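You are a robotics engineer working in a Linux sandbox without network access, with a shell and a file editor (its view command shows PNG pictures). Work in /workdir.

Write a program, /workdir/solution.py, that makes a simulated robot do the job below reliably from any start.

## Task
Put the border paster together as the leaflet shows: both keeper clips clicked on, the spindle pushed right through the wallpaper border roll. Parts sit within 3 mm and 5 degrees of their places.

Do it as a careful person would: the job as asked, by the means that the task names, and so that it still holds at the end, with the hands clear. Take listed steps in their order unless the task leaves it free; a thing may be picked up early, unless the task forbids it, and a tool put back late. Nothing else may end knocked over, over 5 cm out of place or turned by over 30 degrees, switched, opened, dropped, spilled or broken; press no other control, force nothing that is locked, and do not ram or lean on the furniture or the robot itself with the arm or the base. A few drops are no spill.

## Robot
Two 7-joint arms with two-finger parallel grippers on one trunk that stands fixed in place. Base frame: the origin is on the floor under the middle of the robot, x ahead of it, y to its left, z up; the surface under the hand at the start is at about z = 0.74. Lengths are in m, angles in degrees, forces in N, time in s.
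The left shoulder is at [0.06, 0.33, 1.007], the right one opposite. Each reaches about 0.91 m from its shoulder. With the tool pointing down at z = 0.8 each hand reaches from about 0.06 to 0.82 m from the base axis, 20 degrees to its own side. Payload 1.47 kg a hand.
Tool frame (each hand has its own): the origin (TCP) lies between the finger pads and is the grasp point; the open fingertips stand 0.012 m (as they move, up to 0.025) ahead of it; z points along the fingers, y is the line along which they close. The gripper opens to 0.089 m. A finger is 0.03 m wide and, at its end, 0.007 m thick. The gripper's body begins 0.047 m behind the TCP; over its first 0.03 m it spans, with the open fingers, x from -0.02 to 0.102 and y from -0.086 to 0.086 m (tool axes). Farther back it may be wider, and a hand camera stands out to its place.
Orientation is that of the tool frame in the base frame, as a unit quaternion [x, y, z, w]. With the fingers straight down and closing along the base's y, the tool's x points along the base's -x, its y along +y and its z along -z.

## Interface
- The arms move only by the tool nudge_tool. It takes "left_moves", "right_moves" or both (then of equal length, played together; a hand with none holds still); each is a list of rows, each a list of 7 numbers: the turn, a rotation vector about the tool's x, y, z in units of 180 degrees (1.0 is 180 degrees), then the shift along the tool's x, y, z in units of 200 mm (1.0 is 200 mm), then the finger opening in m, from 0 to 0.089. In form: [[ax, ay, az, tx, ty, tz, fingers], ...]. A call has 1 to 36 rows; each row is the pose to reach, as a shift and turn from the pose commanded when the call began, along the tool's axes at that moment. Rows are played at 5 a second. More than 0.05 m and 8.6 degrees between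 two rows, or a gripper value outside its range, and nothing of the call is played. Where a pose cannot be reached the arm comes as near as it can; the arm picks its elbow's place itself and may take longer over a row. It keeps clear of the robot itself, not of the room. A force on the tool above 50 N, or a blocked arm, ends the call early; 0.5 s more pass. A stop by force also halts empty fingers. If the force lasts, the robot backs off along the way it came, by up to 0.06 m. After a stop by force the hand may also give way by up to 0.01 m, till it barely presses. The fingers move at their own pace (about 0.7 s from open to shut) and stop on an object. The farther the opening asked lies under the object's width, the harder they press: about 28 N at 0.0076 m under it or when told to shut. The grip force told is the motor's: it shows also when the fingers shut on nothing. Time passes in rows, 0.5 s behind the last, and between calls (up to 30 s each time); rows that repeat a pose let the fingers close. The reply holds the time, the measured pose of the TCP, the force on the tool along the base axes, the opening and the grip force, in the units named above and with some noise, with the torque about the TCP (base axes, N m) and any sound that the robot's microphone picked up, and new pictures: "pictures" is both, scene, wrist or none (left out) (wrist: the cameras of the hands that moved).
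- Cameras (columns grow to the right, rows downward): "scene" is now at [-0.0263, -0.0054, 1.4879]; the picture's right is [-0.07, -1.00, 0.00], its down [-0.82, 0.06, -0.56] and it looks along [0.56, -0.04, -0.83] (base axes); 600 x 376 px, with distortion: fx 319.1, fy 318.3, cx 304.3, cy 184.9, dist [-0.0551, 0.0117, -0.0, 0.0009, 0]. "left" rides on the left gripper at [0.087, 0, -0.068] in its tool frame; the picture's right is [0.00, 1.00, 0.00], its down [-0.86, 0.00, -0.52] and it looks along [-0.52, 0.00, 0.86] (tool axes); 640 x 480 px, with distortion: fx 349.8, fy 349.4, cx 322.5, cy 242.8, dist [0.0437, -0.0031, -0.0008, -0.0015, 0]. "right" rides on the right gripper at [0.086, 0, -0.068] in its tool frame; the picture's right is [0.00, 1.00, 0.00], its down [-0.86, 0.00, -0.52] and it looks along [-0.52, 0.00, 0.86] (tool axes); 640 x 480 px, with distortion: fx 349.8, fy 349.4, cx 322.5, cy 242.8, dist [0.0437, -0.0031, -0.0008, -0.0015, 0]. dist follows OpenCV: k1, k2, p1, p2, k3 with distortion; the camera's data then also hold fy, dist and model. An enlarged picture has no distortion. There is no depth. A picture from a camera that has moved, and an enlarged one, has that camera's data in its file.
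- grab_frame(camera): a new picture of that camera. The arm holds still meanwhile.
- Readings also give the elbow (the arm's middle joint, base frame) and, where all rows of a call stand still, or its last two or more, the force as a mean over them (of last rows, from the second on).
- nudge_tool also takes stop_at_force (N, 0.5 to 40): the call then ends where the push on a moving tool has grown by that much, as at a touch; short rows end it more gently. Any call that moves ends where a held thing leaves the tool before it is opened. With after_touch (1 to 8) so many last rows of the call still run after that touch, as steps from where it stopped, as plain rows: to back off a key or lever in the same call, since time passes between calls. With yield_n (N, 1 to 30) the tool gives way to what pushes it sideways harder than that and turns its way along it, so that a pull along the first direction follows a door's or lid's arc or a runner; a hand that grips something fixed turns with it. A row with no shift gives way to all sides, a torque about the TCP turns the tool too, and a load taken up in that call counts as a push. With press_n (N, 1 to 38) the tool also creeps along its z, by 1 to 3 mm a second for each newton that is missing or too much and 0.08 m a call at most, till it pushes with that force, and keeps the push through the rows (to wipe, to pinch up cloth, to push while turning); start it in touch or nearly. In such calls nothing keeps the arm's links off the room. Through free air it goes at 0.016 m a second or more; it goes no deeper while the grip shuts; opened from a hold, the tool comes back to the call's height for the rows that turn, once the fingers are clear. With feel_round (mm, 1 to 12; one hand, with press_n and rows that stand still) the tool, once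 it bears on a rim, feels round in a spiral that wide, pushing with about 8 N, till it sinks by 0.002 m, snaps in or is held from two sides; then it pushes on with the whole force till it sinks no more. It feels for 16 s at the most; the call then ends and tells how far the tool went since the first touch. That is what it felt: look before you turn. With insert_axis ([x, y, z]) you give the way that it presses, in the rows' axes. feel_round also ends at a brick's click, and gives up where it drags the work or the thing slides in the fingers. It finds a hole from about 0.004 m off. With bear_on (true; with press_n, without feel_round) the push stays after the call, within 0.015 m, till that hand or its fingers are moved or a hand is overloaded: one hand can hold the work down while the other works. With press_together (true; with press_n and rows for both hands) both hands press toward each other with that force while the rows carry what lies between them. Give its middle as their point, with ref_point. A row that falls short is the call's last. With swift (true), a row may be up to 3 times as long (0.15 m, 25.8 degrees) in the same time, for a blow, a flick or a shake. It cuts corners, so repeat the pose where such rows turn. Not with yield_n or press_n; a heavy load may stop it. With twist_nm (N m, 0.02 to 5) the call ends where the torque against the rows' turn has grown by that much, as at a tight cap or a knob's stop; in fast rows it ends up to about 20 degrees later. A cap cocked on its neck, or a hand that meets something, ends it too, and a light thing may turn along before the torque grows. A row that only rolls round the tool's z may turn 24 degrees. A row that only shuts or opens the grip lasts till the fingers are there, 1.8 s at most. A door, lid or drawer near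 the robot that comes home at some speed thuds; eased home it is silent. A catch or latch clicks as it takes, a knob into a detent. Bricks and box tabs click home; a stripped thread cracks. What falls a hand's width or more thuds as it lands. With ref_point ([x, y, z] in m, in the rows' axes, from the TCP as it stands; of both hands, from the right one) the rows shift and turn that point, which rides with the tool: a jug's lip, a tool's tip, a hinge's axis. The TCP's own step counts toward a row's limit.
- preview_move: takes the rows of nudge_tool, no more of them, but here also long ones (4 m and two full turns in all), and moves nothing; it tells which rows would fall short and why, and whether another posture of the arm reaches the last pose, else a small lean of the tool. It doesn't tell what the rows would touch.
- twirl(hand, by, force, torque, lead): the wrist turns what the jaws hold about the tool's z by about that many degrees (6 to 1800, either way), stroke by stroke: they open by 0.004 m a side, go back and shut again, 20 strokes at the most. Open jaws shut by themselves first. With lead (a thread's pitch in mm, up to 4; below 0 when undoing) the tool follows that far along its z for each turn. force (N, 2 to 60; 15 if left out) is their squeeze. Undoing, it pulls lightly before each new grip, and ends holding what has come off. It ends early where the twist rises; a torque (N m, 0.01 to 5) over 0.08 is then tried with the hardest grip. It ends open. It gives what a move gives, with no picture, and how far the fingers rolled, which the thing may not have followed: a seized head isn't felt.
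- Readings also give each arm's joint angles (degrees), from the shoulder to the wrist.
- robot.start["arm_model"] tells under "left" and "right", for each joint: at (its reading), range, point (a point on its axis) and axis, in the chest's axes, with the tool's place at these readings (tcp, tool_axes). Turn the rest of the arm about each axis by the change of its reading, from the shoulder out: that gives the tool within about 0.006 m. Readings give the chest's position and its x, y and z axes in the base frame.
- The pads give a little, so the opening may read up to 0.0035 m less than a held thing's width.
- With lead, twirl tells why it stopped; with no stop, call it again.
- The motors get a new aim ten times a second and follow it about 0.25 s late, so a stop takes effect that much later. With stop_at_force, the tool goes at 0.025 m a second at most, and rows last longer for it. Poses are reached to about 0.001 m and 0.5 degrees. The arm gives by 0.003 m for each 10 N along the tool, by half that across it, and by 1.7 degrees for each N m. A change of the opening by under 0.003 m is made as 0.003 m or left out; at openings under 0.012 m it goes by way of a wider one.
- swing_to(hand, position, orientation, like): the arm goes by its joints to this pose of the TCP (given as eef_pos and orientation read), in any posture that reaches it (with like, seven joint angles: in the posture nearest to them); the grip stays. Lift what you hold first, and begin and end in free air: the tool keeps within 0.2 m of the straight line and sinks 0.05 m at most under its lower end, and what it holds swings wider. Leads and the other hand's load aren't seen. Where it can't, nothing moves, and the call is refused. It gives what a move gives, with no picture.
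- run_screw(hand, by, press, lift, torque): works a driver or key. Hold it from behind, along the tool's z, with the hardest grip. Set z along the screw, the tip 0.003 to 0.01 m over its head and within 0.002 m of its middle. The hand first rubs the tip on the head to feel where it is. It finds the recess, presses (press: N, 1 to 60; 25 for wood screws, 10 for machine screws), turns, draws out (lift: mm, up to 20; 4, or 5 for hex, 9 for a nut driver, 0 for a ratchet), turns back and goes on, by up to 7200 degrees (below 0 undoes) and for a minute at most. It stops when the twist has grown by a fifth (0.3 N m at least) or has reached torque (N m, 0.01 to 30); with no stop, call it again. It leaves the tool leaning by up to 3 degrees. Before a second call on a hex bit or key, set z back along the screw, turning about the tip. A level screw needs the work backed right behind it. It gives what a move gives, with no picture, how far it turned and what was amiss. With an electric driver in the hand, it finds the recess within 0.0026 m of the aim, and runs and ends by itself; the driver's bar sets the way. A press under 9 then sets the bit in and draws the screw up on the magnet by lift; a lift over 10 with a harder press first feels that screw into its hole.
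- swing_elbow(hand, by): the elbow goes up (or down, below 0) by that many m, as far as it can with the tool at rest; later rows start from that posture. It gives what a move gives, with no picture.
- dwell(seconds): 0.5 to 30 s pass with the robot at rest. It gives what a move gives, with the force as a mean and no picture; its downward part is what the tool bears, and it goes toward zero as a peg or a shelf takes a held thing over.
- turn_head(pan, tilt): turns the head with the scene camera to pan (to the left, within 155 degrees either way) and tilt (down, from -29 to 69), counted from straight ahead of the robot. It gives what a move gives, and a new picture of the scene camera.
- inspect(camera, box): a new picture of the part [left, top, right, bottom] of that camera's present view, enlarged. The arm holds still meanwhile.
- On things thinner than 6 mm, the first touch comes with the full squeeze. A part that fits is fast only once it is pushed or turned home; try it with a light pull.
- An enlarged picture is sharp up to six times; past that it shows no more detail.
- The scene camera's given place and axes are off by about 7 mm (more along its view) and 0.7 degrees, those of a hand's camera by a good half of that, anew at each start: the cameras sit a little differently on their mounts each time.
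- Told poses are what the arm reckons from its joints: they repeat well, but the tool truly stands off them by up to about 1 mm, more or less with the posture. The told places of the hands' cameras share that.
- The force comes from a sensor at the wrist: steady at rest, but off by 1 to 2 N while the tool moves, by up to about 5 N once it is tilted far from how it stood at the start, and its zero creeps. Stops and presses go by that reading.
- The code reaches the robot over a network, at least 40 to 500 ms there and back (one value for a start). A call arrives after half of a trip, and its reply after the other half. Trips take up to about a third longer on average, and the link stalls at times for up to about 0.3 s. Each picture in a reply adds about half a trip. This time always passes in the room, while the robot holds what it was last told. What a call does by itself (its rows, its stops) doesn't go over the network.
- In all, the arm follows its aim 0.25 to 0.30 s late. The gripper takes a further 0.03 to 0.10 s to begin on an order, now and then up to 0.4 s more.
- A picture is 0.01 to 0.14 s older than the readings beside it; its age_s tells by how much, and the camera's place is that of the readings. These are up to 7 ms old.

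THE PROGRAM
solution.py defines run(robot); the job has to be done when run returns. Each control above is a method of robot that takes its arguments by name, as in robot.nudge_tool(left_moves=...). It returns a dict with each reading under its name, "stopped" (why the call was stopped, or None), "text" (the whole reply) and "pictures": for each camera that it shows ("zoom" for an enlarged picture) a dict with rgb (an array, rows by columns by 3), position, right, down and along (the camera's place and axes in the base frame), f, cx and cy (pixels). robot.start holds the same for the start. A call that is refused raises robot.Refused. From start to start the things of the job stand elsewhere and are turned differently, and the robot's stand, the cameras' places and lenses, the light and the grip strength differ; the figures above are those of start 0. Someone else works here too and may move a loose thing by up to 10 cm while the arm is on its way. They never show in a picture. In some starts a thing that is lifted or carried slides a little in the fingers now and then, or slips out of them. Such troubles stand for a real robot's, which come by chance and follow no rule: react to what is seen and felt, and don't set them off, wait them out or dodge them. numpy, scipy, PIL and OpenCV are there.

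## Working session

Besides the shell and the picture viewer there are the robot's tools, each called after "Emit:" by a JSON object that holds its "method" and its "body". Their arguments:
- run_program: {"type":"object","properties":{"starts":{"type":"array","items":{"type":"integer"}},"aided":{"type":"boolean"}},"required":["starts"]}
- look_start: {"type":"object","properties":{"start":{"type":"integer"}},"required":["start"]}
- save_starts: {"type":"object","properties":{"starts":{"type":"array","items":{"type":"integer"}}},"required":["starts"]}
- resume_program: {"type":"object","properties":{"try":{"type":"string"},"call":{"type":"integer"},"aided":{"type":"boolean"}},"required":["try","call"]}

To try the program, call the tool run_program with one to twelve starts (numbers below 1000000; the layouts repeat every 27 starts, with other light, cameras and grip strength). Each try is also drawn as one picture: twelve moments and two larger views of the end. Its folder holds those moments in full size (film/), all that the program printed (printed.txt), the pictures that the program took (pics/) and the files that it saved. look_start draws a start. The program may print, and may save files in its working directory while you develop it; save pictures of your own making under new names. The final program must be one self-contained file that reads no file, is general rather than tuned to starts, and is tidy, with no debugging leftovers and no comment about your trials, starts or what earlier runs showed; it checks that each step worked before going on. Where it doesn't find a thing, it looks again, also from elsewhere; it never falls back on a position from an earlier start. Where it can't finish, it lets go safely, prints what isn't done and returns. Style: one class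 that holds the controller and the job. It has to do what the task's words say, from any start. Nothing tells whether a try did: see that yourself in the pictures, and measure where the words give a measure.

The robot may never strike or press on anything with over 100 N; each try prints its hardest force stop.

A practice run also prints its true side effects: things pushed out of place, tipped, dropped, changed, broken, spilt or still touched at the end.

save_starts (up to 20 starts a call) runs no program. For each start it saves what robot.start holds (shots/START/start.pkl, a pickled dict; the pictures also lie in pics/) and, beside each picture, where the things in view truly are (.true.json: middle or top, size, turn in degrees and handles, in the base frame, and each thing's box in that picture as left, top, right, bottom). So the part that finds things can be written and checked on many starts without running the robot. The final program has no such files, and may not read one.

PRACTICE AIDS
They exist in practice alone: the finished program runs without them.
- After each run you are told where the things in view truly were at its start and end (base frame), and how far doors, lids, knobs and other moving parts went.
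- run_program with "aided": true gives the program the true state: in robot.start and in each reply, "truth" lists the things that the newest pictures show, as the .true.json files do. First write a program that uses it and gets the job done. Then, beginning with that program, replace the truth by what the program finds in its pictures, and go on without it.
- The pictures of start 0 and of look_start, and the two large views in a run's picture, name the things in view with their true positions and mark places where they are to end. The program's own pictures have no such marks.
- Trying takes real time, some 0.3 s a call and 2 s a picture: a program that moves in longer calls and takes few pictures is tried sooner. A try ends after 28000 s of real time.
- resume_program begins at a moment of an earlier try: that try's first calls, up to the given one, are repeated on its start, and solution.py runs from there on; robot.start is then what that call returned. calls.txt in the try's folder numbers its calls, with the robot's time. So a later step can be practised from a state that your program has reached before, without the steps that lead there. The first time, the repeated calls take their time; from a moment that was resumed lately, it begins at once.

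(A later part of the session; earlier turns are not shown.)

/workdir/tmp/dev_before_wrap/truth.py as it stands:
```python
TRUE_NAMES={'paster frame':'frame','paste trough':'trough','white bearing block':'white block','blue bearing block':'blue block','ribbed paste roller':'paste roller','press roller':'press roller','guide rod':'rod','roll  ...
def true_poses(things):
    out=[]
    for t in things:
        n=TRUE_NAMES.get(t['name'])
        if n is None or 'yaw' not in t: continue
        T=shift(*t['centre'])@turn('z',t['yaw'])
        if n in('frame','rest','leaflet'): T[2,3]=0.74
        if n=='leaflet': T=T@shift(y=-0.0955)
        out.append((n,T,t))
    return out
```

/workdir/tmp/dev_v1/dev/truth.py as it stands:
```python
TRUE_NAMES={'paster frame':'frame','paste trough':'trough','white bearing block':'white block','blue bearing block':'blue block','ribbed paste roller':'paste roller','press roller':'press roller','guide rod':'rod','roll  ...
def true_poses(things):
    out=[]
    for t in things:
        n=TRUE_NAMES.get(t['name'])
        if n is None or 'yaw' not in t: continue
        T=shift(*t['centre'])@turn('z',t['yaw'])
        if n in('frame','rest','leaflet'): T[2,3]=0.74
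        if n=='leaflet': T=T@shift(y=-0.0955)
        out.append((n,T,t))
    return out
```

Emit:
{"method": "run_program", "body": {"starts": [249,1022,1031,1032,1049,1059]}}

```text
start 249: the program ran to its end; ended at 884 s after 390 calls; force stops 0; side effects: none; picture: runs/039_start249/film.png
truly, at the start (base frame, m): paster frame middle [0.732, -0.006, 0.791], turned -95.0 degrees; paste trough middle [0.702, -0.23, 0.756], turned -90.0 degrees; white bearing block middle [0.614, -0.375, 0.752], turned -80.0 degrees; blue bearing block middle [0.495, -0.03, 0.757], turned -15.0 degrees; white bearing block middle [0.562, -0.066, 0.752], turned 53.0 degrees; blue bearing block middle [0.827, -0.251, 0.757], turned -77.0 degrees; ribbed paste roller middle [0.525, 0.245, 0.772], turned -86.0 degrees; press roller middle [0.595, 0.25, 0.772], turned -86.0 degrees; guide rod middle [0.686, 0.279, 0.753], turned -1.0 degrees; roll spindle middle [0.715, 0.251, 0.772], turned -86.0 degrees; wiper bar middle [0.763, -0.231, 0.75], turned -92.0 degrees; wallpaper border roll middle [0.743, -0.423, 0.766], turned -50.0 degrees; keeper clip middle [0.591, -0.24, 0.746], turned -41.0 degrees; keeper clip middle [0.528, -0.331, 0.746], turned -116.0 degrees; yellow tester pot middle [0.645, -0.56, 0.755], turned -60.0 degrees; roller rest middle [0.62, 0.252, 0.758], turned -86.0 degrees
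truly, at the end (base frame, m): paster frame middle [0.718, -0.016, 0.791], turned -108.0 degrees; paste trough middle [0.684, -0.005, 0.764], turned 72.0 degrees; blue bearing block middle [0.709, 0.069, 0.817], turned 72.0 degrees; ribbed paste roller middle [0.684, -0.006, 0.792], turned -108.0 degrees; press roller middle [0.685, -0.006, 0.826], turned -108.0 degrees; guide rod middle [0.733, -0.021, 0.8], turned -108.0 degrees; roll spindle middle [0.78, -0.043, 0.784], turned -108.0 degrees; wiper bar middle [0.639, 0.009, 0.796], turned 72.0 degrees; wallpaper border roll middle [0.783, -0.037, 0.785], turned 72.0 degrees; keeper clip middle [0.66, -0.079, 0.84], turned 72.0 degrees; keeper clip middle [0.709, 0.07, 0.84], turned -108.0 degrees; green mailer left front ear middle [0.515, -0.745, 0.741], turned to -0.0 degrees (shut 90.0, open 0.0); green mailer left inner wall middle [0.586, -0.676, 0.741], turned to -0.0 degrees (shut 90.0, open 0.0); green mailer left wall top middle [0.586, -0.705, 0.741], turned to -0.0 degrees (shut 90.0, open 0.0); green mailer left outer wall middle [0.586, -0.735, 0.741], turned to -0.0 degrees (shut 90.0, open 0.0); yellow tester pot middle [0.645, -0.56, 0.755], turned -60.0 degrees
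truly, parts that move: green mailer left inner wall turns from 90 (shut) to 0 (open) degrees: -0 at the start, -0 to -0 on the way, -0 at the end; green mailer left front ear turns from 90 (shut) to 0 (open) degrees: -0 at the start, -0 to -0 on the way, -0 at the end; green mailer left wall top turns from 90 (shut) to 0 (open) degrees: -0 at the start, -0 to -0 on the way, -0 at the end; green mailer left outer wall turns from 90 (shut) to 0 (open) degrees: -0 at the start, -0 to -0 on the way, -0 at the end
The paster is put together.

start 1022: the program ran to its end; ended at 728 s after 348 calls; force stops 0; side effects: none; picture: runs/039_start1022/film.png
truly, at the start (base frame, m): paster frame middle [0.549, 0.109, 0.791], turned 176.0 degrees; paste trough middle [0.496, -0.057, 0.756], turned 172.0 degrees; white bearing block middle [0.315, -0.241, 0.752], turned 154.0 degrees; blue bearing block middle [0.363, 0.034, 0.757], turned -17.0 degrees; white bearing block middle [0.315, -0.033, 0.752], turned 172.0 degrees; blue bearing block middle [0.493, -0.192, 0.757], turned 45.0 degrees; ribbed paste roller middle [0.34, 0.169, 0.762], turned 126.0 degrees; press roller middle [0.436, 0.393, 0.772], turned -81.0 degrees; guide rod middle [0.59, 0.428, 0.75], turned 11.0 degrees; roll spindle middle [0.556, 0.404, 0.772], turned -81.0 degrees; wiper bar middle [0.596, -0.129, 0.75], turned -173.0 degrees; wallpaper border roll middle [0.619, -0.299, 0.766], turned 33.0 degrees; keeper clip middle [0.346, -0.123, 0.746], turned 7.0 degrees; keeper clip middle [0.459, -0.284, 0.746], turned -175.0 degrees; roller rest middle [0.461, 0.397, 0.758], turned -81.0 degrees
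truly, at the end (base frame, m): paster frame middle [0.549, 0.109, 0.791], turned 176.0 degrees; paste trough middle [0.552, 0.145, 0.764], turned 176.0 degrees; white bearing block middle [0.473, 0.149, 0.788], turned 176.0 degrees; blue bearing block middle [0.473, 0.149, 0.817], turned 176.0 degrees; blue bearing block middle [0.629, 0.138, 0.817], turned 176.0 degrees; ribbed paste roller middle [0.552, 0.144, 0.792], turned 176.0 degrees; press roller middle [0.551, 0.144, 0.826], turned -4.0 degrees; guide rod middle [0.548, 0.093, 0.8], turned -4.0 degrees; roll spindle middle [0.538, 0.042, 0.784], turned 176.0 degrees; wiper bar middle [0.554, 0.192, 0.796], turned -4.0 degrees; wallpaper border roll middle [0.544, 0.042, 0.785], turned 176.0 degrees; keeper clip middle [0.629, 0.139, 0.84], turned 176.0 degrees; keeper clip middle [0.473, 0.149, 0.84], turned -4.0 degrees; green mailer left outer wall middle [0.386, -0.585, 0.741], turned to -0.0 degrees (shut 90.0, open 0.0); green mailer left front ear middle [0.315, -0.595, 0.741], turned to -0.0 degrees (shut 90.0, open 0.0); green mailer left wall top middle [0.386, -0.555, 0.741], turned to -0.0 degrees (shut 90.0, open 0.0)
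truly, parts that move: green mailer left outer wall turns from 90 (shut) to 0 (open) degrees: -0 at the start, -0 to -0 on the way, -0 at the end; green mailer left front ear turns from 90 (shut) to 0 (open) degrees: -0 at the start, -0 to -0 on the way, -0 at the end; green mailer left inner wall turns from 90 (shut) to 0 (open) degrees: -0 at the start, -0 to -0 on the way, -0 at the end; green mailer left lid wing turns from 90 (shut) to 0 (open) degrees: 0 at the start, 0 to 0 on the way, 0 at the end; green mailer left wall top turns from 90 (shut) to 0 (open) degrees: -0 at the start, -0 to -0 on the way, -0 at the end
The paster is put together.

start 1031: the program ran to its end; ended at 801 s after 353 calls; force stops 0; side effects: none; picture: runs/039_start1031/film.png
truly, at the start (base frame, m): paster frame middle [0.426, 0.078, 0.791], turned 15.0 degrees; paste trough middle [0.484, -0.143, 0.756], turned 84.0 degrees; white bearing block middle [0.287, 0.204, 0.752], turned -7.0 degrees; blue bearing block middle [0.295, -0.159, 0.757], turned 163.0 degrees; white bearing block middle [0.288, 0.007, 0.752], turned 173.0 degrees; blue bearing block middle [0.352, -0.196, 0.757], turned -149.0 degrees; ribbed paste roller middle [0.358, 0.409, 0.772], turned -108.0 degrees; press roller middle [0.425, 0.388, 0.772], turned -108.0 degrees; guide rod middle [0.508, 0.356, 0.753], turned 26.0 degrees; roll spindle middle [0.537, 0.344, 0.772], turned -108.0 degrees; wiper bar middle [0.587, -0.15, 0.75], turned -121.0 degrees; wallpaper border roll middle [0.475, -0.358, 0.766], turned 77.0 degrees; keeper clip middle [0.359, -0.131, 0.746], turned -44.0 degrees; keeper clip middle [0.386, -0.282, 0.746], turned 177.0 degrees; roller rest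 middle [0.449, 0.38, 0.758], turned -108.0 degrees; leaflet middle [0.77, 0.014, 0.873], turned -92.0 degrees
truly, at the end (base frame, m): paster frame middle [0.42, 0.063, 0.791], turned 28.0 degrees; paste trough middle [0.436, 0.031, 0.764], turned 28.0 degrees; white bearing block middle [0.367, -0.005, 0.788], turned -152.0 degrees; blue bearing block middle [0.505, 0.068, 0.817], turned 28.0 degrees; white bearing block middle [0.505, 0.068, 0.788], turned 28.0 degrees; blue bearing block middle [0.367, -0.005, 0.817], turned -152.0 degrees; ribbed paste roller middle [0.435, 0.031, 0.792], turned -152.0 degrees; press roller middle [0.435, 0.031, 0.826], turned -152.0 degrees; guide rod middle [0.413, 0.077, 0.8], turned 28.0 degrees; roll spindle middle [0.394, 0.125, 0.784], turned 28.0 degrees; wiper bar middle [0.458, -0.011, 0.796], turned 28.0 degrees; wallpaper border roll middle [0.387, 0.123, 0.785], turned -152.0 degrees; keeper clip middle [0.505, 0.068, 0.84], turned -152.0 degrees; keeper clip middle [0.368, -0.005, 0.84], turned -152.0 degrees; green mailer left wall top middle [0.386, -0.605, 0.741], turned to -0.0 degrees (shut 90.0, open 0.0); green mailer left inner wall middle [0.386, -0.576, 0.741], turned to -0.0 degrees (shut 90.0, open 0.0)
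truly, parts that move: green mailer left wall top turns from 90 (shut) to 0 (open) degrees: -0 at the start, -0 to -0 on the way, -0 at the end; green mailer left inner wall turns from 90 (shut) to 0 (open) degrees: -0 at the start, -0 to -0 on the way, -0 at the end
The paster is put together.

start 1032: the program ran to its end; ended at 842 s after 410 calls; force stops 0; side effects: none; picture: runs/039_start1032/film.png
truly, at the start (base frame, m): paster frame middle [0.732, -0.006, 0.791], turned -95.0 degrees; paste trough middle [0.702, -0.23, 0.756], turned -90.0 degrees; white bearing block middle [0.614, -0.375, 0.752], turned -80.0 degrees; blue bearing block middle [0.495, -0.03, 0.757], turned -15.0 degrees; white bearing block middle [0.562, -0.066, 0.752], turned 53.0 degrees; blue bearing block middle [0.827, -0.251, 0.757], turned -77.0 degrees; ribbed paste roller middle [0.525, 0.245, 0.772], turned -86.0 degrees; press roller middle [0.595, 0.25, 0.772], turned -86.0 degrees; guide rod middle [0.686, 0.279, 0.753], turned -1.0 degrees; roll spindle middle [0.715, 0.251, 0.772], turned -86.0 degrees; wiper bar middle [0.763, -0.231, 0.75], turned -92.0 degrees; wallpaper border roll middle [0.743, -0.423, 0.766], turned -50.0 degrees; keeper clip middle [0.591, -0.24, 0.746], turned -41.0 degrees; keeper clip middle [0.528, -0.331, 0.746], turned -116.0 degrees; green mailer left front ear middle [0.515, -0.745, 0.741], turned to -0.0 degrees (shut 90.0, open 0.0); green mailer left inner wall middle [0.586, -0.676, 0.741], turned to -0.0 degrees (shut 90.0, open 0.0)
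truly, at the end (base frame, m): paster frame middle [0.718, -0.014, 0.791], turned -109.0 degrees; paste trough middle [0.685, -0.004, 0.764], turned 72.0 degrees; blue bearing block middle [0.71, 0.07, 0.817], turned -109.0 degrees; blue bearing block middle [0.66, -0.078, 0.817], turned -109.0 degrees; ribbed paste roller middle [0.685, -0.005, 0.792], turned -108.0 degrees; press roller middle [0.685, -0.005, 0.826], turned -108.0 degrees; guide rod middle [0.733, -0.021, 0.8], turned -109.0 degrees; roll spindle middle [0.781, -0.042, 0.784], turned -109.0 degrees; wiper bar middle [0.639, 0.011, 0.796], turned 71.0 degrees; wallpaper border roll middle [0.784, -0.035, 0.785], turned 71.0 degrees; keeper clip middle [0.66, -0.077, 0.84], turned 71.0 degrees; keeper clip middle [0.71, 0.071, 0.84], turned -109.0 degrees; green mailer left front ear middle [0.515, -0.745, 0.741], turned to -0.0 degrees (shut 90.0, open 0.0); green mailer left inner wall middle [0.586, -0.676, 0.741], turned to -0.0 degrees (shut 90.0, open 0.0); green mailer left wall top middle [0.586, -0.705, 0.741], turned to -0.0 degrees (shut 90.0, open 0.0); green mailer left outer wall middle [0.586, -0.735, 0.741], turned to -0.0 degrees (shut 90.0, open 0.0)
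truly, parts that move: green mailer left front ear turns from 90 (shut) to 0 (open) degrees: -0 at the start, -0 to -0 on the way, -0 at the end; green mailer left inner wall turns from 90 (shut) to 0 (open) degrees: -0 at the start, -0 to -0 on the way, -0 at the end; green mailer left wall top turns from 90 (shut) to 0 (open) degrees: -0 at the start, -0 to -0 on the way, -0 at the end; green mailer left outer wall turns from 90 (shut) to 0 (open) degrees: -0 at the start, -0 to -0 on the way, -0 at the end
Setback: the roll does not go into its place.
The paster is put together.

start 1049: the program ran to its end; ended at 720 s after 356 calls; force stops 0; side effects: none; picture: runs/039_start1049/film.png
truly, at the start (base frame, m): paster frame middle [0.549, 0.109, 0.791], turned 176.0 degrees; paste trough middle [0.496, -0.057, 0.756], turned 172.0 degrees; white bearing block middle [0.315, -0.241, 0.752], turned 154.0 degrees; blue bearing block middle [0.363, 0.034, 0.757], turned -17.0 degrees; white bearing block middle [0.315, -0.033, 0.752], turned 172.0 degrees; blue bearing block middle [0.493, -0.192, 0.757], turned 45.0 degrees; ribbed paste roller middle [0.34, 0.169, 0.762], turned 126.0 degrees; press roller middle [0.436, 0.393, 0.772], turned -81.0 degrees; guide rod middle [0.59, 0.428, 0.75], turned 11.0 degrees; roll spindle middle [0.556, 0.404, 0.772], turned -81.0 degrees; wiper bar middle [0.596, -0.129, 0.75], turned -173.0 degrees; wallpaper border roll middle [0.619, -0.299, 0.766], turned 33.0 degrees; keeper clip middle [0.346, -0.123, 0.746], turned 7.0 degrees; keeper clip middle [0.459, -0.284, 0.746], turned -175.0 degrees; roller rest middle [0.461, 0.397, 0.758], turned -81.0 degrees; leaflet middle [0.791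, 0.137, 0.873], turned -97.0 degrees
truly, at the end (base frame, m): paster frame middle [0.549, 0.109, 0.791], turned 176.0 degrees; paste trough middle [0.552, 0.144, 0.764], turned 176.0 degrees; white bearing block middle [0.473, 0.149, 0.788], turned 176.0 degrees; blue bearing block middle [0.473, 0.149, 0.817], turned -4.0 degrees; white bearing block middle [0.629, 0.139, 0.788], turned -4.0 degrees; blue bearing block middle [0.629, 0.139, 0.817], turned 176.0 degrees; ribbed paste roller middle [0.552, 0.144, 0.792], turned 176.0 degrees; press roller middle [0.551, 0.144, 0.826], turned -4.0 degrees; guide rod middle [0.548, 0.093, 0.8], turned -4.0 degrees; roll spindle middle [0.538, 0.042, 0.784], turned 176.0 degrees; wiper bar middle [0.553, 0.192, 0.796], turned -4.0 degrees; wallpaper border roll middle [0.545, 0.041, 0.785], turned 176.0 degrees; keeper clip middle [0.629, 0.139, 0.84], turned 176.0 degrees; keeper clip middle [0.473, 0.149, 0.84], turned -4.0 degrees; green mailer left outer wall middle [0.386, -0.585, 0.741], turned to -0.0 degrees (shut 90.0, open 0.0); green mailer left front ear middle [0.315, -0.595, 0.741], turned to -0.0 degrees (shut 90.0, open 0.0)
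truly, parts that move: green mailer left outer wall turns from 90 (shut) to 0 (open) degrees: -0 at the start, -0 to -0 on the way, -0 at the end; green mailer left front ear turns from 90 (shut) to 0 (open) degrees: -0 at the start, -0 to -0 on the way, -0 at the end; green mailer left inner wall turns from 90 (shut) to 0 (open) degrees: -0 at the start, -0 to -0 on the way, -0 at the end; green mailer left lid wing turns from 90 (shut) to 0 (open) degrees: 0 at the start, 0 to 0 on the way, 0 at the end
Setback: the paste roller was gripped amiss.
The paster is put together.

start 1059: the program ran to its end; ended at 866 s after 398 calls; force stops 0; side effects: none; picture: runs/039_start1059/film.png
truly, at the start (base frame, m): paster frame middle [0.732, -0.006, 0.791], turned -95.0 degrees; paste trough middle [0.702, -0.23, 0.756], turned -90.0 degrees; white bearing block middle [0.614, -0.375, 0.752], turned -80.0 degrees; blue bearing block middle [0.495, -0.03, 0.757], turned -15.0 degrees; white bearing block middle [0.562, -0.066, 0.752], turned 53.0 degrees; blue bearing block middle [0.827, -0.251, 0.757], turned -77.0 degrees; ribbed paste roller middle [0.525, 0.245, 0.772], turned -86.0 degrees; press roller middle [0.595, 0.25, 0.772], turned -86.0 degrees; guide rod middle [0.686, 0.279, 0.753], turned -1.0 degrees; roll spindle middle [0.715, 0.251, 0.772], turned -86.0 degrees; wiper bar middle [0.763, -0.231, 0.75], turned -92.0 degrees; wallpaper border roll middle [0.743, -0.423, 0.766], turned -50.0 degrees; keeper clip middle [0.591, -0.24, 0.746], turned -41.0 degrees; keeper clip middle [0.528, -0.331, 0.746], turned -116.0 degrees; green mailer left front ear middle [0.515, -0.745, 0.741], turned to -0.0 degrees (shut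 90.0, open 0.0); green mailer left inner wall middle [0.586, -0.676, 0.741], turned to -0.0 degrees (shut 90.0, open 0.0)
truly, at the end (base frame, m): paster frame middle [0.718, -0.015, 0.791], turned -108.0 degrees; paste trough middle [0.684, -0.004, 0.764], turned 72.0 degrees; blue bearing block middle [0.709, 0.07, 0.817], turned 72.0 degrees; blue bearing block middle [0.661, -0.078, 0.817], turned -108.0 degrees; ribbed paste roller middle [0.684, -0.005, 0.792], turned -108.0 degrees; press roller middle [0.685, -0.004, 0.826], turned -108.0 degrees; guide rod middle [0.732, -0.021, 0.8], turned -108.0 degrees; roll spindle middle [0.78, -0.042, 0.784], turned -108.0 degrees; wiper bar middle [0.638, 0.01, 0.796], turned 72.0 degrees; wallpaper border roll middle [0.783, -0.035, 0.785], turned 72.0 degrees; keeper clip middle [0.66, -0.078, 0.84], turned 72.0 degrees; keeper clip middle [0.709, 0.07, 0.84], turned -108.0 degrees; green mailer left front ear middle [0.515, -0.745, 0.741], turned to -0.0 degrees (shut 90.0, open 0.0); green mailer left inner wall middle [0.586, -0.676, 0.741], turned to -0.0 degrees (shut 90.0, open 0.0); green mailer left wall top middle [0.586, -0.705, 0.741], turned to -0.0 degrees (shut 90.0, open 0.0); green mailer left outer wall middle [0.586, -0.735, 0.741], turned to -0.0 degrees (shut 90.0, open 0.0)
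truly, parts that move: green mailer left front ear turns from 90 (shut) to 0 (open) degrees: -0 at the start, -0 to -0 on the way, -0 at the end; green mailer left inner wall turns from 90 (shut) to 0 (open) degrees: -0 at the start, -0 to -0 on the way, -0 at the end; green mailer left wall top turns from 90 (shut) to 0 (open) degrees: -0 at the start, -0 to -0 on the way, -0 at the end; green mailer left outer wall turns from 90 (shut) to 0 (open) degrees: -0 at the start, -0 to -0 on the way, -0 at the end
Setback: found no way to take the rod.
The paster is put together.
```

```bash
cd /workdir; cat dev/lg.sh; grep -n -B28 -A8 "Setback" runs/039_start1032/log.txt | cut -c1-220
```

```text
#!/bin/bash
# lg.sh RUN [from-pattern [lines]] : log, shortened
f=/workdir/runs/$1/log.txt
if [ -n "$2" ]; then grep -m1 -A${3:-40} -- "$2" $f | cut -c1-190; else grep -E "PRINT|TRUTH|TUMBLED|DROP|ASIDE|DRAG|drag|SEARCH|END|REFUSED|Error|stop stopped" $f | cut -c1-170; fi
78-[475] ASIDE spindle #265 [526. 237. 772.] -86
79-[498]   took left cost 0.8 tilt 0 gaps 24/8 g 7.6 F 28.5 q [8, 49, 0, 74, 0, 57, 102]
80-[501]   at lift #273 held 0.99/159 slid [0.3, 0.1, -0.4]
81-[507]    #277 feel 4 stop short 2.2 [-0.4, -0.3, 0.4]
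82-[510] ASIDE rod #281 [595. 250. 772.] -86
83-[550]   took left cost 0.8 tilt 0 gaps 24/8 g 13.2 F 28.3 q [5, 44, 0, 87, 0, 50, 3]
84-[552]   at lift #288 held 0.93/181 slid [0.1, -0.3, 0.1]
85-[559]    #292 feel 4 stop short 2.9 [0.4, -0.2, 0.3]
86-[562] STEP rod #296
87-[608]   took right cost 4.9 tilt 30 gaps 24/5 g 13.2 F 27.9 q [42, 68, 0, 46, 31, 51, -69]
88-[610]   at lift #304 held 0.99/144 slid [0.1, 0.1, -0.6]
89-[614]   #309 held 0.96/144 slid [0.5, 0.1, -1.1] off [0.5, 0.0, 60.8, -0.2, -1.1, 0.2] lag [0.5, -0.1, 0.1]
90-[617]   #311 held 0.97/144 slid [0.3, 0.0, -0.4] off [-0.0, -0.5, 28.0, -0.0, -0.8, 0.2] lag [-0.3, 0.1, -0.1]
91-[622]    #313 feel 6 stop short 13.1 [-1.4, -0.6, -2.2]
92-[627]    #314 ROUND ['uch: [-0.0016, -0.0011, -0.0001]'] : it sank and bears again, or is held from two sid
93-[627]   #315 held 0.91/144 slid [-0.2, -0.0, -0.8] off [1.5, -0.7, -0.0, 1.5, -0.0, -1.1] lag [0.0, 0.0, 0.0]
94-[631]   #319 fitted 0.87/170 [1.1, -1.2, -0.2, 0.3, -0.6, -0.1] true 
95-[631] DRAG #319 [78. 60. 64.] [7.5, -12.9, 0.0, 0.0, 0.0, -15.0]
96-[660]   took right cost 0.0 tilt 15 gaps 13/0 g 12.0 F 27.8 q [20, 62, 0, 49, -8, 55, 29]
97-[663]    #326 dragplay 14 [4.3, -1.8, -0.6] [-0.18, 0.27, 0.66] lag [1.7, 0.8, -0.0, 0.2, 0.2, -1.3]
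98-[667]   dragged [718.6  -14.18 740.49] -108.84 
99-[667] STEP roll #330
100-[694]   took right cost 3.0 tilt 30 gaps 24/8 g 53.2 F 28.0 q [-4, 44, 0, 91, -44, 31, 82]
101-[697]   at lift #337 held 0.86/185 slid [-0.2, -0.7, -0.2]
102-[702]   #341 held 0.54/189 slid [4.0, -0.1, -0.7] off [-3.4, -0.3, 100.3, 0.1, -0.7, -0.3] lag [0.2, -0.8, 0.4]
103-[707]    #342 feel 6 ran short 3.5 [2.0, 2.6, 0.6]
104-[707]   #343 held 0.46/193 slid [0.4, 0.2, -1.3] off [-2.5, -0.7, 22.6, 0.4, -0.9, 0.2] lag [-2.2, -0.6, 2.7]
105-[710]    #344 feel 6 ran short 9.4 [-0.1, 3.2, 5.5]
106:[710] PRINT Setback: the roll does not go into its place.
107-[723]    #350 feel 4 stop short 15.6 [0.5, -0.6, -0.9]
108-[726] SEARCH frame #353
109-[729] SEARCH roll #356
110-[732]   #358 discover new roll unfound []
111-[732]   #358 observe roll  moved roll14
112-[732] STEP roll #358
113-[759]   took right cost 3.0 tilt 30 gaps 24/8 g 52.8 F 28.1 q [-4, 44, 0, 91, -45, 31, 82]
114-[761]   at lift #365 held 0.92/184 slid [-0.0, -0.6, 0.3]
```

```bash
cd /workdir; grep -n -B14 -A14 "Setback" runs/039_start1059/log.txt | cut -c1-220; echo; grep -n -B12 -A8 "Setback" runs/039_start1049/log.txt | cut -c1-220
```

```text
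73-[460]    #246 eased [2.3, 0.1, 1.8]
74-[463]   #250 fitted 0.98/226 [-0.1, 0.7, 0.6, 0.1, 0.0, -0.2] true 
75-[463] STEP wiper #250
76-[480]   took right cost 4.5 tilt 0 gaps 24/5 g 14.1 F 23.0 q [7, 64, 0, 50, 0, 66, 99]
77-[482]   at lift #257 held 0.93/318 slid [-0.1, 0.1, 0.4]
78-[490]   #262 held 0.95/322 slid [-0.3, 0.2, 0.4] off [0.4, -0.0, 68.0, -0.0, 0.5, -0.5] lag [0.3, 0.1, -0.0]
79-[493]   #264 held 0.94/325 slid [-0.1, 0.3, -0.1] off [0.7, -0.1, 31.7, 0.1, 0.0, 0.0] lag [0.5, -0.1, -0.1]
80-[497]   #267 held 0.90/296 slid [0.1, 0.1, -0.1] off [-0.8, -0.1, -0.0, 0.2, -0.1, -0.0] lag [-0.3, 0.2, 1.4]
81-[502]   #271 fitted 0.96/348 [-0.8, -0.1, 0.3, 0.1, -0.0, -0.0] true 
82-[502] ASIDE spindle #271 [525. 238. 772.] -86
83-[528]   took left cost 0.8 tilt 0 gaps 24/8 g 7.7 F 22.6 q [8, 49, 0, 74, 0, 57, 101]
84-[531]   at lift #279 held 0.85/169 slid [-0.2, -0.4, -0.5]
85-[538]    #283 feel 4 stop short 1.3 [-0.1, -1.0, 0.3]
86-[541] STEP rod #287
87:[578] PRINT Setback: found no way to take the rod.
88-[578] SEARCH frame #292
89-[597] ASIDE rod #295 [595. 250. 772.] -86
90-[641]   took left cost 1.4 tilt 0 gaps 24/8 g 13.2 F 22.8 q [5, 44, 0, 87, 0, 50, 2]
91-[644]   at lift #303 held 0.86/187 slid [-0.1, -0.0, -0.9]
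92-[654] STEP rod #311
93-[700]   took right cost 4.9 tilt 30 gaps 24/5 g 13.2 F 22.9 q [42, 68, 0, 46, 31, 51, -69]
94-[703]   at lift #319 held 0.93/148 slid [-1.1, -0.0, -1.3]
95-[707]   #324 held 0.93/148 slid [-0.9, -0.1, -1.5] frame [0.5, 0.1, -0.7, -0.1, 0.0, 0.1] off [0.8, -0.1, 60.5, -0.0, -1.4, 0.1] lag [0.1, 0.4, -0.1]
96-[711]   #326 held 0.95/148 slid [0.2, -0.0, -0.3] off [-0.1, -0.4, 27.2, -0.2, -0.2, 0.1] lag [-0.4, -0.4, -0.6]
97-[716]   #329 held 0.92/148 slid [-0.0, -0.1, -0.8] off [0.9, -0.2, -0.5, 0.2, -0.5, 0.1] lag [0.1, -0.4, 0.7]
98-[720]   #333 fitted 0.85/187 [0.3, -0.7, 0.3, 0.1, -0.3, 0.2] true 
99-[720] DRAG #333 [78. 60. 64.] [7.5, -12.9, 0.0, 0.0, 0.0, -15.0]
100-[750]   took right cost 0.0 tilt 15 gaps 13/0 g 12.1 F 22.4 q [20, 62, 0, 50, -8, 55, 29]
101-[753]    #340 dragplay 14 [4.3, -0.4, 1.6] [-0.19, -0.14, 0.66] lag [2.4, 0.6, -0.4, -0.0, 0.2, -1.2]

17-[172]   #71 held 0.93/245 slid [0.1, -0.0, 1.1] frame [-1.4, -1.2, -0.0, -0.1, -0.0, 0.2] off [1.4, 1.5, 79.2, 1.2, -0.0, -0.0] lag [-0.0, -0.1, 0.1]
18-[181]   #74 held 1.00/51 slid [0.5, -0.4, 0.6] off [-0.3, 1.4, 0.3, 0.9, -0.1, -0.0] lag [-0.5, 0.4, 1.6]
19-[185]   #78 fitted 0.82/155 [-0.4, 0.6, 0.7, -0.2, 0.5, -0.2] true 
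20-[185] STEP white block 1 #78
21-[202]   took left cost 0.4 tilt 0 gaps 24/8 g 18.8 F 23.4 q [66, 43, 0, 87, 0, 49, -50]
22-[205]   at lift #87 held 0.85/245 slid [-0.1, 0.4, 0.8]
23-[209]   #91 held 0.92/245 slid [-0.2, 0.6, 1.2] off [-0.7, 1.3, 78.9, 1.2, 0.1, -0.1] lag [-0.2, 0.6, 0.2]
24-[217]    #93 feel 6 stop short 2.4 [-0.1, -0.5, 0.7]
25-[217]   #94 held 0.90/46 slid [0.6, -0.5, 0.6] off [-0.4, 1.1, 0.7, 0.6, -0.0, 0.0] lag [-0.7, 1.2, -0.1]
26-[223]   #98 fitted 0.91/160 [-0.3, 0.8, 1.5, -0.1, -0.6, 0.3] true 
27-[223] STEP paste roller #98
28-[238]   took left cost 0.2 tilt 0 gaps 24/8 g 43.6 F 24.0 q [30, -4, 0, 159, 0, 25, -24]
29:[242] PRINT Setback: the paste roller was gripped amiss.
30-[242] SEARCH frame #110
31-[246] SEARCH paste roller #113
32-[250]   #115 discover new paste roller unfound []
33-[250]   #115 observe paste roller  moved paste roller72
34-[250] STEP paste roller #115
35-[268]   took left cost 0.0 tilt 0 gaps 24/8 g 43.6 F 24.0 q [34, 6, 0, 146, 0, 28, -21]
36-[270]   at lift #122 held 0.82/246 slid [-0.3, -0.2, 0.1]
37-[275]   #127 held 0.85/246 slid [-0.3, -0.4, 0.2] off [-0.3, -0.2, 85.0, -0.0, -0.0, -0.1] lag [-0.2, 0.1, 0.2]
```

```bash
cd /workdir; sed -n 114,128p runs/039_start1032/log.txt | cut -c1-220; grep -n -A8 "STEP roll" runs/039_start249/log.txt | cut -c1-200;  grep -n -A8 "STEP roll" runs/039_start1059/log.txt | cut -c1-200; cat dev/rv.py | head -40
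```

```text
[761]   at lift #365 held 0.92/184 slid [-0.0, -0.6, 0.3]
[767]   #369 held 0.92/182 slid [0.3, -1.5, 0.2] off [0.9, 0.2, 99.1, 0.2, 0.2, -0.1] lag [0.6, 0.4, 0.1]
[772]   #371 held 0.92/184 slid [-0.1, -0.0, -0.4] off [0.5, 0.0, 19.7, 0.2, -0.2, -0.2] lag [0.3, -0.1, -0.4]
[776]    #373 feel 6 ran short 3.9 [0.4, 0.4, 1.6]
[776]   #374 held 0.89/184 slid [0.0, 0.1, 0.2] off [-1.1, 0.9, 2.3, 0.4, 0.0, -0.2] lag [0.0, 0.0, 0.0]
[782]   #379 fitted 0.86/328 [-1.3, 1.0, 0.6, 0.0, 0.2, -0.3] true 
[782] STEP spindle #379
[801]   took right cost 2.9 tilt 0 gaps 24/8 g 21.6 F 28.0 q [45, 51, 0, 71, 0, 58, 131]
[804]   at lift #389 held 0.86/101 slid [0.5, -0.2, -0.5]
[808]   #394 held 0.87/98 slid [0.6, -0.4, -0.2] off [191.8, 0.2, 81.8, 0.1, -0.2, -0.1] lag [-0.3, 0.0, 0.3]
[813]   #396 held 0.91/101 slid [0.5, -0.3, -0.4] off [192.6, 0.2, -0.9, 0.1, -0.2, -0.1] lag [0.6, -0.1, -0.6]
[831]   #403 held 0.49/50 slid [0.2, -0.0, 0.4] off [0.4, 0.0, -0.3, 0.1, -0.2, -0.1] lag [1.3, -0.4, -0.0]
[835]   #407 fitted 0.84/73 [0.7, -0.0, 0.0, 0.0, -0.1, 0.1] true 
[835]   #408 fitted 0.96/67 [0.6, -0.0, -0.4, -0.5, 0.7, -0.7] true 
[835]   #409 fitted 0.85/52 [0.2, -0.1, -0.1, 0.0, 0.4, -0.0] true 
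99:[768] STEP roll #339
100-[794]   took right cost 3.0 tilt 30 gaps 24/8 g 52.8 F 28.3 q [-4, 44, 0, 91, -44, 31, 82]
101-[797]   at lift #346 held 0.87/188 slid [-0.3, -0.2, -0.6]
102-[803]   #350 held 0.83/184 slid [-0.3, -0.5, -1.0] frame [-0.7, -0.2, 1.1, 0.0, 0.1, 0.0] off [0.8, -0.6, 96.7, 0.1, -1.3, -0.4] lag [-0.5, -0.9, -0.1]
103-[808]   #352 held 0.84/175 slid [0.1, -0.1, 0.2] off [0.3, -0.3, 20.3, 0.3, 0.1, -0.0] lag [0.3, -0.3, -0.1]
104-[813]    #354 feel 6 ran short 3.5 [0.2, -0.4, 3.2]
105-[813]   #355 held 0.82/175 slid [-0.0, 0.1, -0.0] off [0.4, 0.8, 1.7, -0.1, -0.3, -0.0] lag [-0.0, 0.3, 3.5]
106-[818]   #359 fitted 0.84/328 [0.1, 0.6, 0.1, 0.0, 0.2, -0.4] true 
107-[818] STEP spindle #359
103:[757] STEP roll #344
104-[783]   took right cost 3.0 tilt 30 gaps 24/8 g 53.2 F 23.2 q [-4, 44, 0, 91, -44, 31, 82]
105-[786]   at lift #351 held 0.83/197 slid [0.2, -0.9, -0.7]
106-[791]   #355 held 0.78/197 slid [0.1, -0.9, -0.6] off [1.1, 0.4, 97.8, -0.2, -0.6, 0.0] lag [0.2, 0.2, -0.4]
107-[797]   #357 held 0.82/197 slid [0.1, -0.2, 0.1] off [0.2, 0.1, 20.7, 0.1, 0.3, -0.1] lag [0.1, -0.2, 0.5]
108-[801]    #359 feel 6 ran short 3.5 [2.2, 0.9, 3.3]
109-[801]   #360 held 0.77/197 slid [-0.0, 0.1, -0.4] off [-0.6, 0.1, 1.9, 0.2, -0.2, -0.0] lag [-0.5, 0.2, 3.4]
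110-[806]   #364 fitted 0.83/329 [-0.9, 0.1, 0.6, 0.0, 0.2, 0.2] true 
111-[806] STEP spindle #364
# helpers to reload a run's views
exec(open('/workdir/dev/lib.py').read())
import glob
from PIL import Image
exec(open('/workdir/dev/truth.py').read())
K=make_kinds()
def load_run(run):
    d=glob.glob(f'/workdir/runs/{run:03d}_*')[0] if isinstance(run,int) else '/workdir/runs/'+run
    V=pickle.load(open(d+'/views.pkl','rb'))
    pics=[p for p in sorted(glob.glob(d+'/pics/*.png')) if not p.split('/')[-1].startswith('000') and 'scene' not in p]
    out={}
    for v,p in zip(V,pics):
        v['path']=p; out[v['n']]=v
    return out
def view_of(v):
    j=json.load(open(v['path'][:-4]+'.json')); j['rgb']=np.array(Image.open(v['path']).convert('RGB'))
    view=make_view(j,v['pose'],v['doubt'],v['tint'] if 'tint' in v else table_tint(dict(rgb=np.array(Image.open(v['path'].rsplit('/',1)[0]+'/000_'+v['hand']+'.png').convert('RGB'))))); view.tool=v['tool']
    view.screens=[(finger_model(v['g']),v['tool']),(link_model(v['g']),v['tool'])]
    return view
def things_of(v,key='after'):
    d=v.get(key) or v['before']
    return {n:SimpleNamespace(name=n,kind=K[k],pose=p,lost=l,place=pl or None) for n,(k,p,l,pl) in d.items()}
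def draw(v,key='after',fx=1.0,flip=False):
    return overlay(view_of(v),[(t.kind.shape,t.pose) for t in things_of(v,key).values() if not t.lost and t.name!='leaflet'],fx,flip)
if __name__=='__main__' and len(sys.argv)>2 and sys.argv[0].endswith('/rv.py'):
    V=load_run(int(sys.argv[1]) if sys.argv[1].isdigit() else sys.argv[1]); ims=[]
    for a in sys.argv[2:]:
        raw=a.endswith('r'); v=V[int(a.rstrip('r'))]
        im=view_of(v).rgb[:,:,::-1].copy() if raw else draw(v)
        cv2.putText(im,a,(5,20),0,0.6,(0,255,255),2); ims.append(im)
    grid(ims,min(2,len(ims)) if len(ims)<=4 else 3,'/workdir/tmp/v.png',1.0 if len(ims)<=4 else 0.8)
```

```bash
cd /workdir; python3 dev/rv.py 039_start1032 337 341 343 369
```

```text
(no output)
```

View /workdir/tmp/v.png

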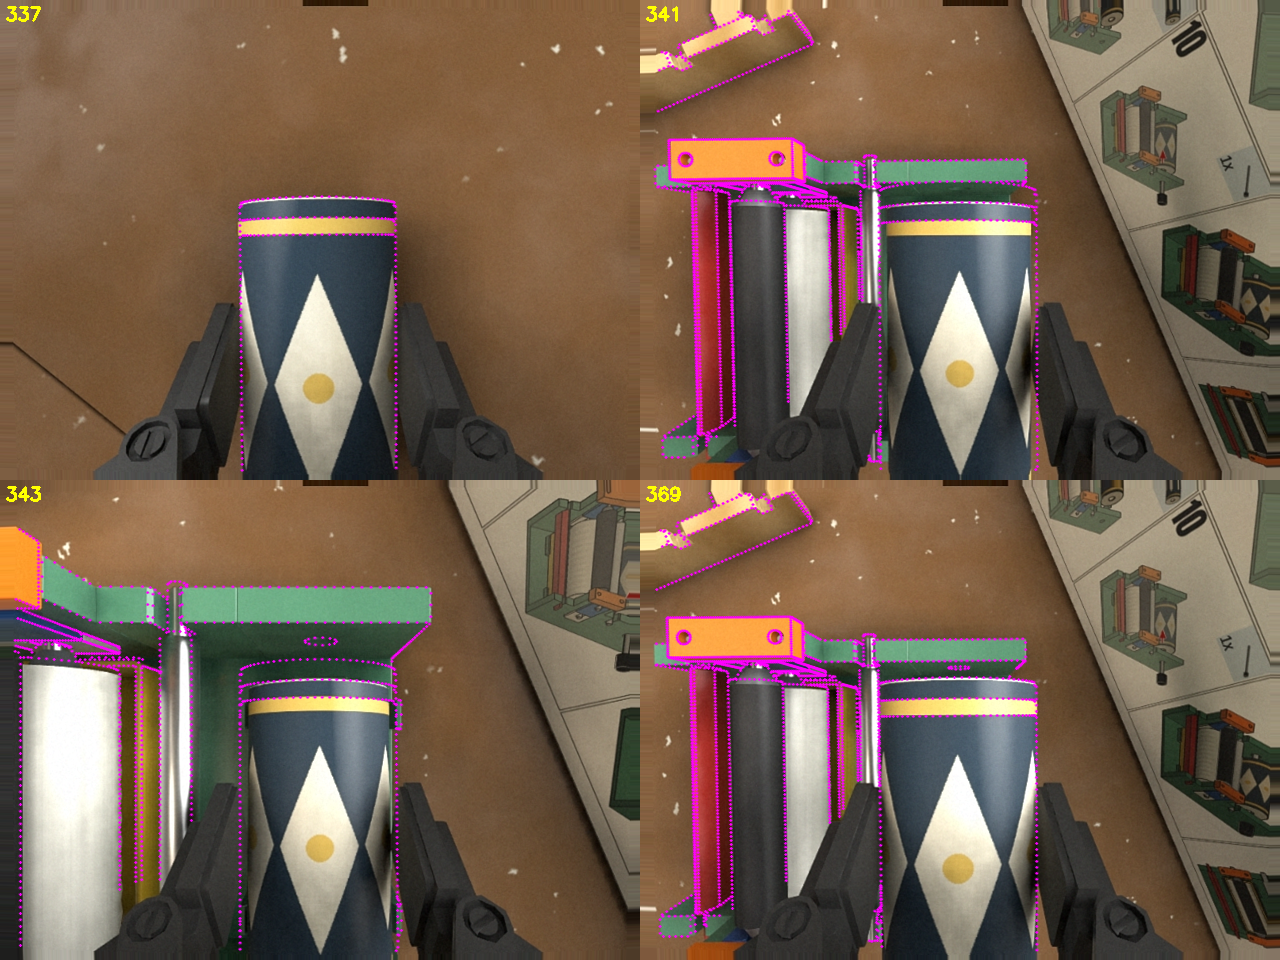

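```bash
cd /workdir; grep -n "def look" -A22 dev/hooks.py | head -60; grep -n "def measure_held" -A16 dev/hooks.py; ls runs | tail -50 | tr '\n' ' '; nproc
```

```text
024_start154 025_start162 025_start163 025_start164 025_start166 025_start167 025_start168 026_start169 026_start171 026_start180 026_start181 026_start192 026_start197 027_start20 027_start21 027_start22 027_start23 027_start24 027_start25 028_start24 030_start24 030_start51 030_start78 031_start105 031_start24 031_start51 031_start78 032_start132 032_start159 032_start186 032_start195 032_start24 033_start236 033_start237 033_start238 033_start239 033_start26 033_start53 034_start244 034_start249 034_start251 034_start256 034_start261 034_start267 039_start1022 039_start1031 039_start1032 039_start1049 039_start1059 039_start249 2
```

```bash
cd /workdir; cat dev/hooks.py | sed -n 1,110p
```

```text
# ================= development hooks =================
import pickle, time, traceback
def angle(first, second): return np.arccos(np.clip(unit(first) @ unit(second), -1, 1)) / DEG
np.set_printoptions(precision=2, suppress=True, linewidth=220)
LOG = open('log.txt', 'w'); VIEWS = []; JOB = None
def log(*a):
    print(f"[{JOB.state['time']:.0f}]" if JOB else '', *a, file=LOG, flush=True)
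def err6(A, B):
    e = untwist(inverse(A) @ B); return np.r_[e[3:] / MM, e[:3] / DEG].round(1).tolist()
class Spy:
    def __init__(s, robot): s.r = robot; s.start = robot.start; s.Refused = robot.Refused; s.n = 0; s.truth = robot.start.get('truth'); s.snap = True
    def __getattr__(s, name):
        def call(**k):
            try: r = getattr(s.r, name)(**k)
            except s.r.Refused as e: log('   REFUSED', name, str(e)[:60], k.get('hand'), np.round(k.get('position', 0), 2), np.round(k.get('like', 0)), 'from', np.round(JOB.joints(k.get('hand', 'left')))); raise
            s.n += 1
            if r.get('truth'): s.truth = r['truth']
            h = k.get('hand') or ('left' if 'left_moves' in k else 'right')
            if r.get('stopped') and 'as much as was asked' not in r['stopped'] and 'feel_round' not in k: log(f'   #{s.n} stop', r['stopped'][:90], r[h + '_contact_force'])
            for l in r['text'].split('\n'):
                if 'sound' in l or 'heard' in l or 'microphone' in l: log(f'   #{s.n}', l[:120])
            return r
        return call
def wrap(name, before=None, after=None):
    f = getattr(PasterJob, name)
    def g(self, *a, **k):
        if before: before(self, *a, **k)
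        r = f(self, *a, **k)
        if after: after(self, r, *a, **k)
        return r
    setattr(PasterJob, name, g)
def a_look(self, v, hand, *a, **k):
    v.n = self.robot.n
    VIEWS.append(dict(n=v.n, hand=hand, pose=v.pose, tool=v.tool, doubt=v.doubt, tint=v.tint, g=self.opening(hand), table=self.table, truth=self.robot.truth, held=self.held and (self.held.name, self.held.grip.copy()),
                      before={n: (t.kind.name, t.pose.copy(), t.lost, t.place is not None) for n, t in self.things.items()}))
def note(self):
    if VIEWS: VIEWS[-1]['after'] = {n: (t.kind.name, t.pose.copy(), t.lost, t.place is not None) for n, t in self.things.items()}
wrap('look', after=a_look)
def terr(self, t):
    tr = self.robot.truth
    if not tr: return ''
    c = [T for n, T, _ in true_poses(tr if isinstance(tr, list) else tr['things']) if n == t.kind.name]
    if not c: return '?'
    T = min(c, key=lambda T: np.linalg.norm((T - t.pose)[:3, 3])); return ((t.pose - T)[:3, 3] / MM).round().astype(int).tolist()
def b_dis(s, views, names, earlier=()): s.known = {n: t for n, t in s.things.items() if not t.lost}
def a_dis(s, r, views, names, earlier=()):
    note(s); new = [f"{n}{terr(s, t)}" for n, t in s.things.items() if not t.lost and s.known.get(n) is not t]
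    un = [n for n in s.unfound() if n in names and n not in ('pot', 'leaflet')]
    if new: log(f'  #{s.robot.n} discover', 'new', *new, 'unfound', un)
wrap('discover', before=b_dis, after=a_dis)
def a_obs(s, r, v, wanted=None, earlier=()):
    b = VIEWS[-1]['before']
    moved = [f"{n}{np.linalg.norm((b[n][1] - t.pose)[:3, 3]) * 1000:.0f}" for n, t in s.things.items() if n in b and np.linalg.norm((b[n][1] - t.pose)[:3, 3]) > 0.004]
    e = terr(s, s.things[wanted]) if wanted in s.things else ''
    if moved or e == '?' or (e and max(map(abs, e)) > 1): log(f'  #{v.n} observe', wanted, e, 'moved', *moved)
wrap('observe', after=a_obs)
wrap('calibrate', after=lambda s, r, h: log('mount', h, err6(CAMERA_MOUNT, s.mounts[h]), 'table', round(s.table, 4), 'frame', s.frame.pose[:3, 3] / MM, round(heading(s.frame.pose[:, 0]), 2), terr(s, s.frame)))
wrap('fit_part', before=lambda s, t, p: log('STEP', t.name, f'#{s.robot.n}'))
wrap('set_aside', before=lambda s, t, p: log('ASIDE', t.name, f'#{s.robot.n}', (p[:3, 3] / MM).round(), round(heading(p[:, 0]))))
wrap('choose_drag', after=lambda s, r, st: log('DRAG', f'#{s.robot.n}', r[0].point / MM, err6(np.eye(4), r[1][-1])))
wrap('drag_frame', after=lambda s, r, st: log('  dragged', s.frame.pose[:3, 3] / MM, round(heading(s.frame.pose[:, 0]), 2), terr(s, s.frame)))
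wrap('search', before=lambda s, n: n in s.unfound() and log('SEARCH', n, f'#{s.robot.n}'))
def a_take(s, p, *a):
    z = p.pick.tool[:3, 2]; log(f'  took {p.hand} cost {getattr(p, "cost", 0):.1f} tilt {angle(z, np.array([0, 0, -1.])):.0f} gaps {p.pick.gap*1000:.0f}/{p.put.gap*1000 if hasattr(p, "put") else 0:.0f} g {s.opening(p.hand)*1000:.1f} F {s.state[p.hand+"_grip_force"]} q {p.pick.joints.round().astype(int).tolist()}')
wrap('take', after=a_take)
def lag(s, hand): return ((s.tool(hand) - s.aims[hand])[:3, 3] @ s.frame.pose[:3, :3] / MM).round(1).tolist()
def a_round(s, r, hand, force): log(f'   #{s.robot.n} ROUND', [l[-32:] for l in s.state['text'].split('\n') if 'first touch' in l], (s.state['stopped'] or '')[30:80])
wrap('feel_round', after=a_round)
wrap('press_till_snap', after=lambda s, r, h: log(f'   #{s.robot.n} press', r, s.state[h + '_contact_force'], 'lag', lag(s, h)))
wrap('ease', after=lambda s, r, h: log(f'   #{s.robot.n} eased', s.state[h + '_contact_force']))
_play = PasterJob.play
def play(s, hand, poses, **o):
    r = _play(s, hand, poses, **o)
    if s.held and s.held.name == 'frame': log(f'   #{s.robot.n} dragplay', len(poses), s.state[hand + '_contact_force'], s.state[hand + '_ft_torque'], 'lag', err6(s.aims[hand], s.tool(hand)))
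    return r
PasterJob.play = play
def snapshot(s, steps):
    d = {k: v for k, v in vars(s).items() if k not in ('robot', 'state', 'known')}
    d['things'] = {n: SimpleNamespace(**{**vars(t), 'kind': SimpleNamespace(name=t.kind.name), 'view': SimpleNamespace(**{**vars(t.view), 'layers': {}, 'free': None})}) for n, t in s.things.items()}
    d['kinds'] = None; d['roster'] = {n: SimpleNamespace(name=k.name) for n, k in s.roster.items()}
    if SNAP: pickle.dump((d, len(steps), [h for h in HANDS if s.mounts[h] is CAMERA_MOUNT]), open(f'state_{s.robot.n}.pkl', 'wb'))
SNAP = True
wrap('advance', before=lambda s, st: any(np.allclose(t.place[:3, 3], st[0][1][:3, 3]) for t in s.fitted()) or snapshot(s, st))
RESUME = None
def resumed(robot):
    d, n, _ = pickle.load(open(RESUME, 'rb')); job = PasterJob.__new__(PasterJob); vars(job).update(d)
    job.robot, job.state, job.kinds = robot, robot.start, make_kinds()
    job.roster = {k: job.kinds[v.name] for k, v in job.roster.items()}
    for t in job.things.values(): t.kind = job.kinds[t.kind.name]
    job.frame.kind.shape.riders = [(p.kind.shape, p.place) for p in job.fitted()]
    job.left = [(job.kinds[name], place) for name, place in make_steps()][-n:]
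    return job
def a_feel(s, r, hand, *a, **k):
    if s.state['stopped'] or r > 0.002: log(f'   #{s.robot.n} feel', k.get('force', 6), 'stop' if s.state['stopped'] else 'ran', f'short {r * 1000:.1f}', s.state[hand + '_contact_force'])
wrap('feel_to', after=a_feel)
_fh = fit_held
def fit_held(view, kind, grip, things, *a):
    f = _fh(view, kind, grip, things, *a); e = err6(view.tool @ shift(z=0.01), f.pose @ inverse(grip) @ shift(z=0.01))
    JOB.lastheld = f"#{view.n} held {f.share:.2f}/{f.count} slid {[e[0], e[2], e[4]]}"; return f
wrap('measure_held', after=lambda s, r: note(s))
wrap('lift', after=lambda s, r: log('  at lift', s.lastheld))
def b_mf(s, v): s.f0 = s.frame.pose.copy()
def a_mf(s, r, v):
    note(s); h = s.held; e = err6(s.f0, s.frame.pose)
    if h: log(' ', s.lastheld, *(['frame', e] if max(map(abs, e)) > 0.6 else []), 'off', err6(s.frame.pose @ h.place, s.things[h.name].pose) if hasattr(h, 'place') else '', 'lag', lag(s, h.hand))
wrap('measure_frame', before=b_mf, after=a_mf)
_fe = fit_edges
def fit_edges(*a, **k):
```

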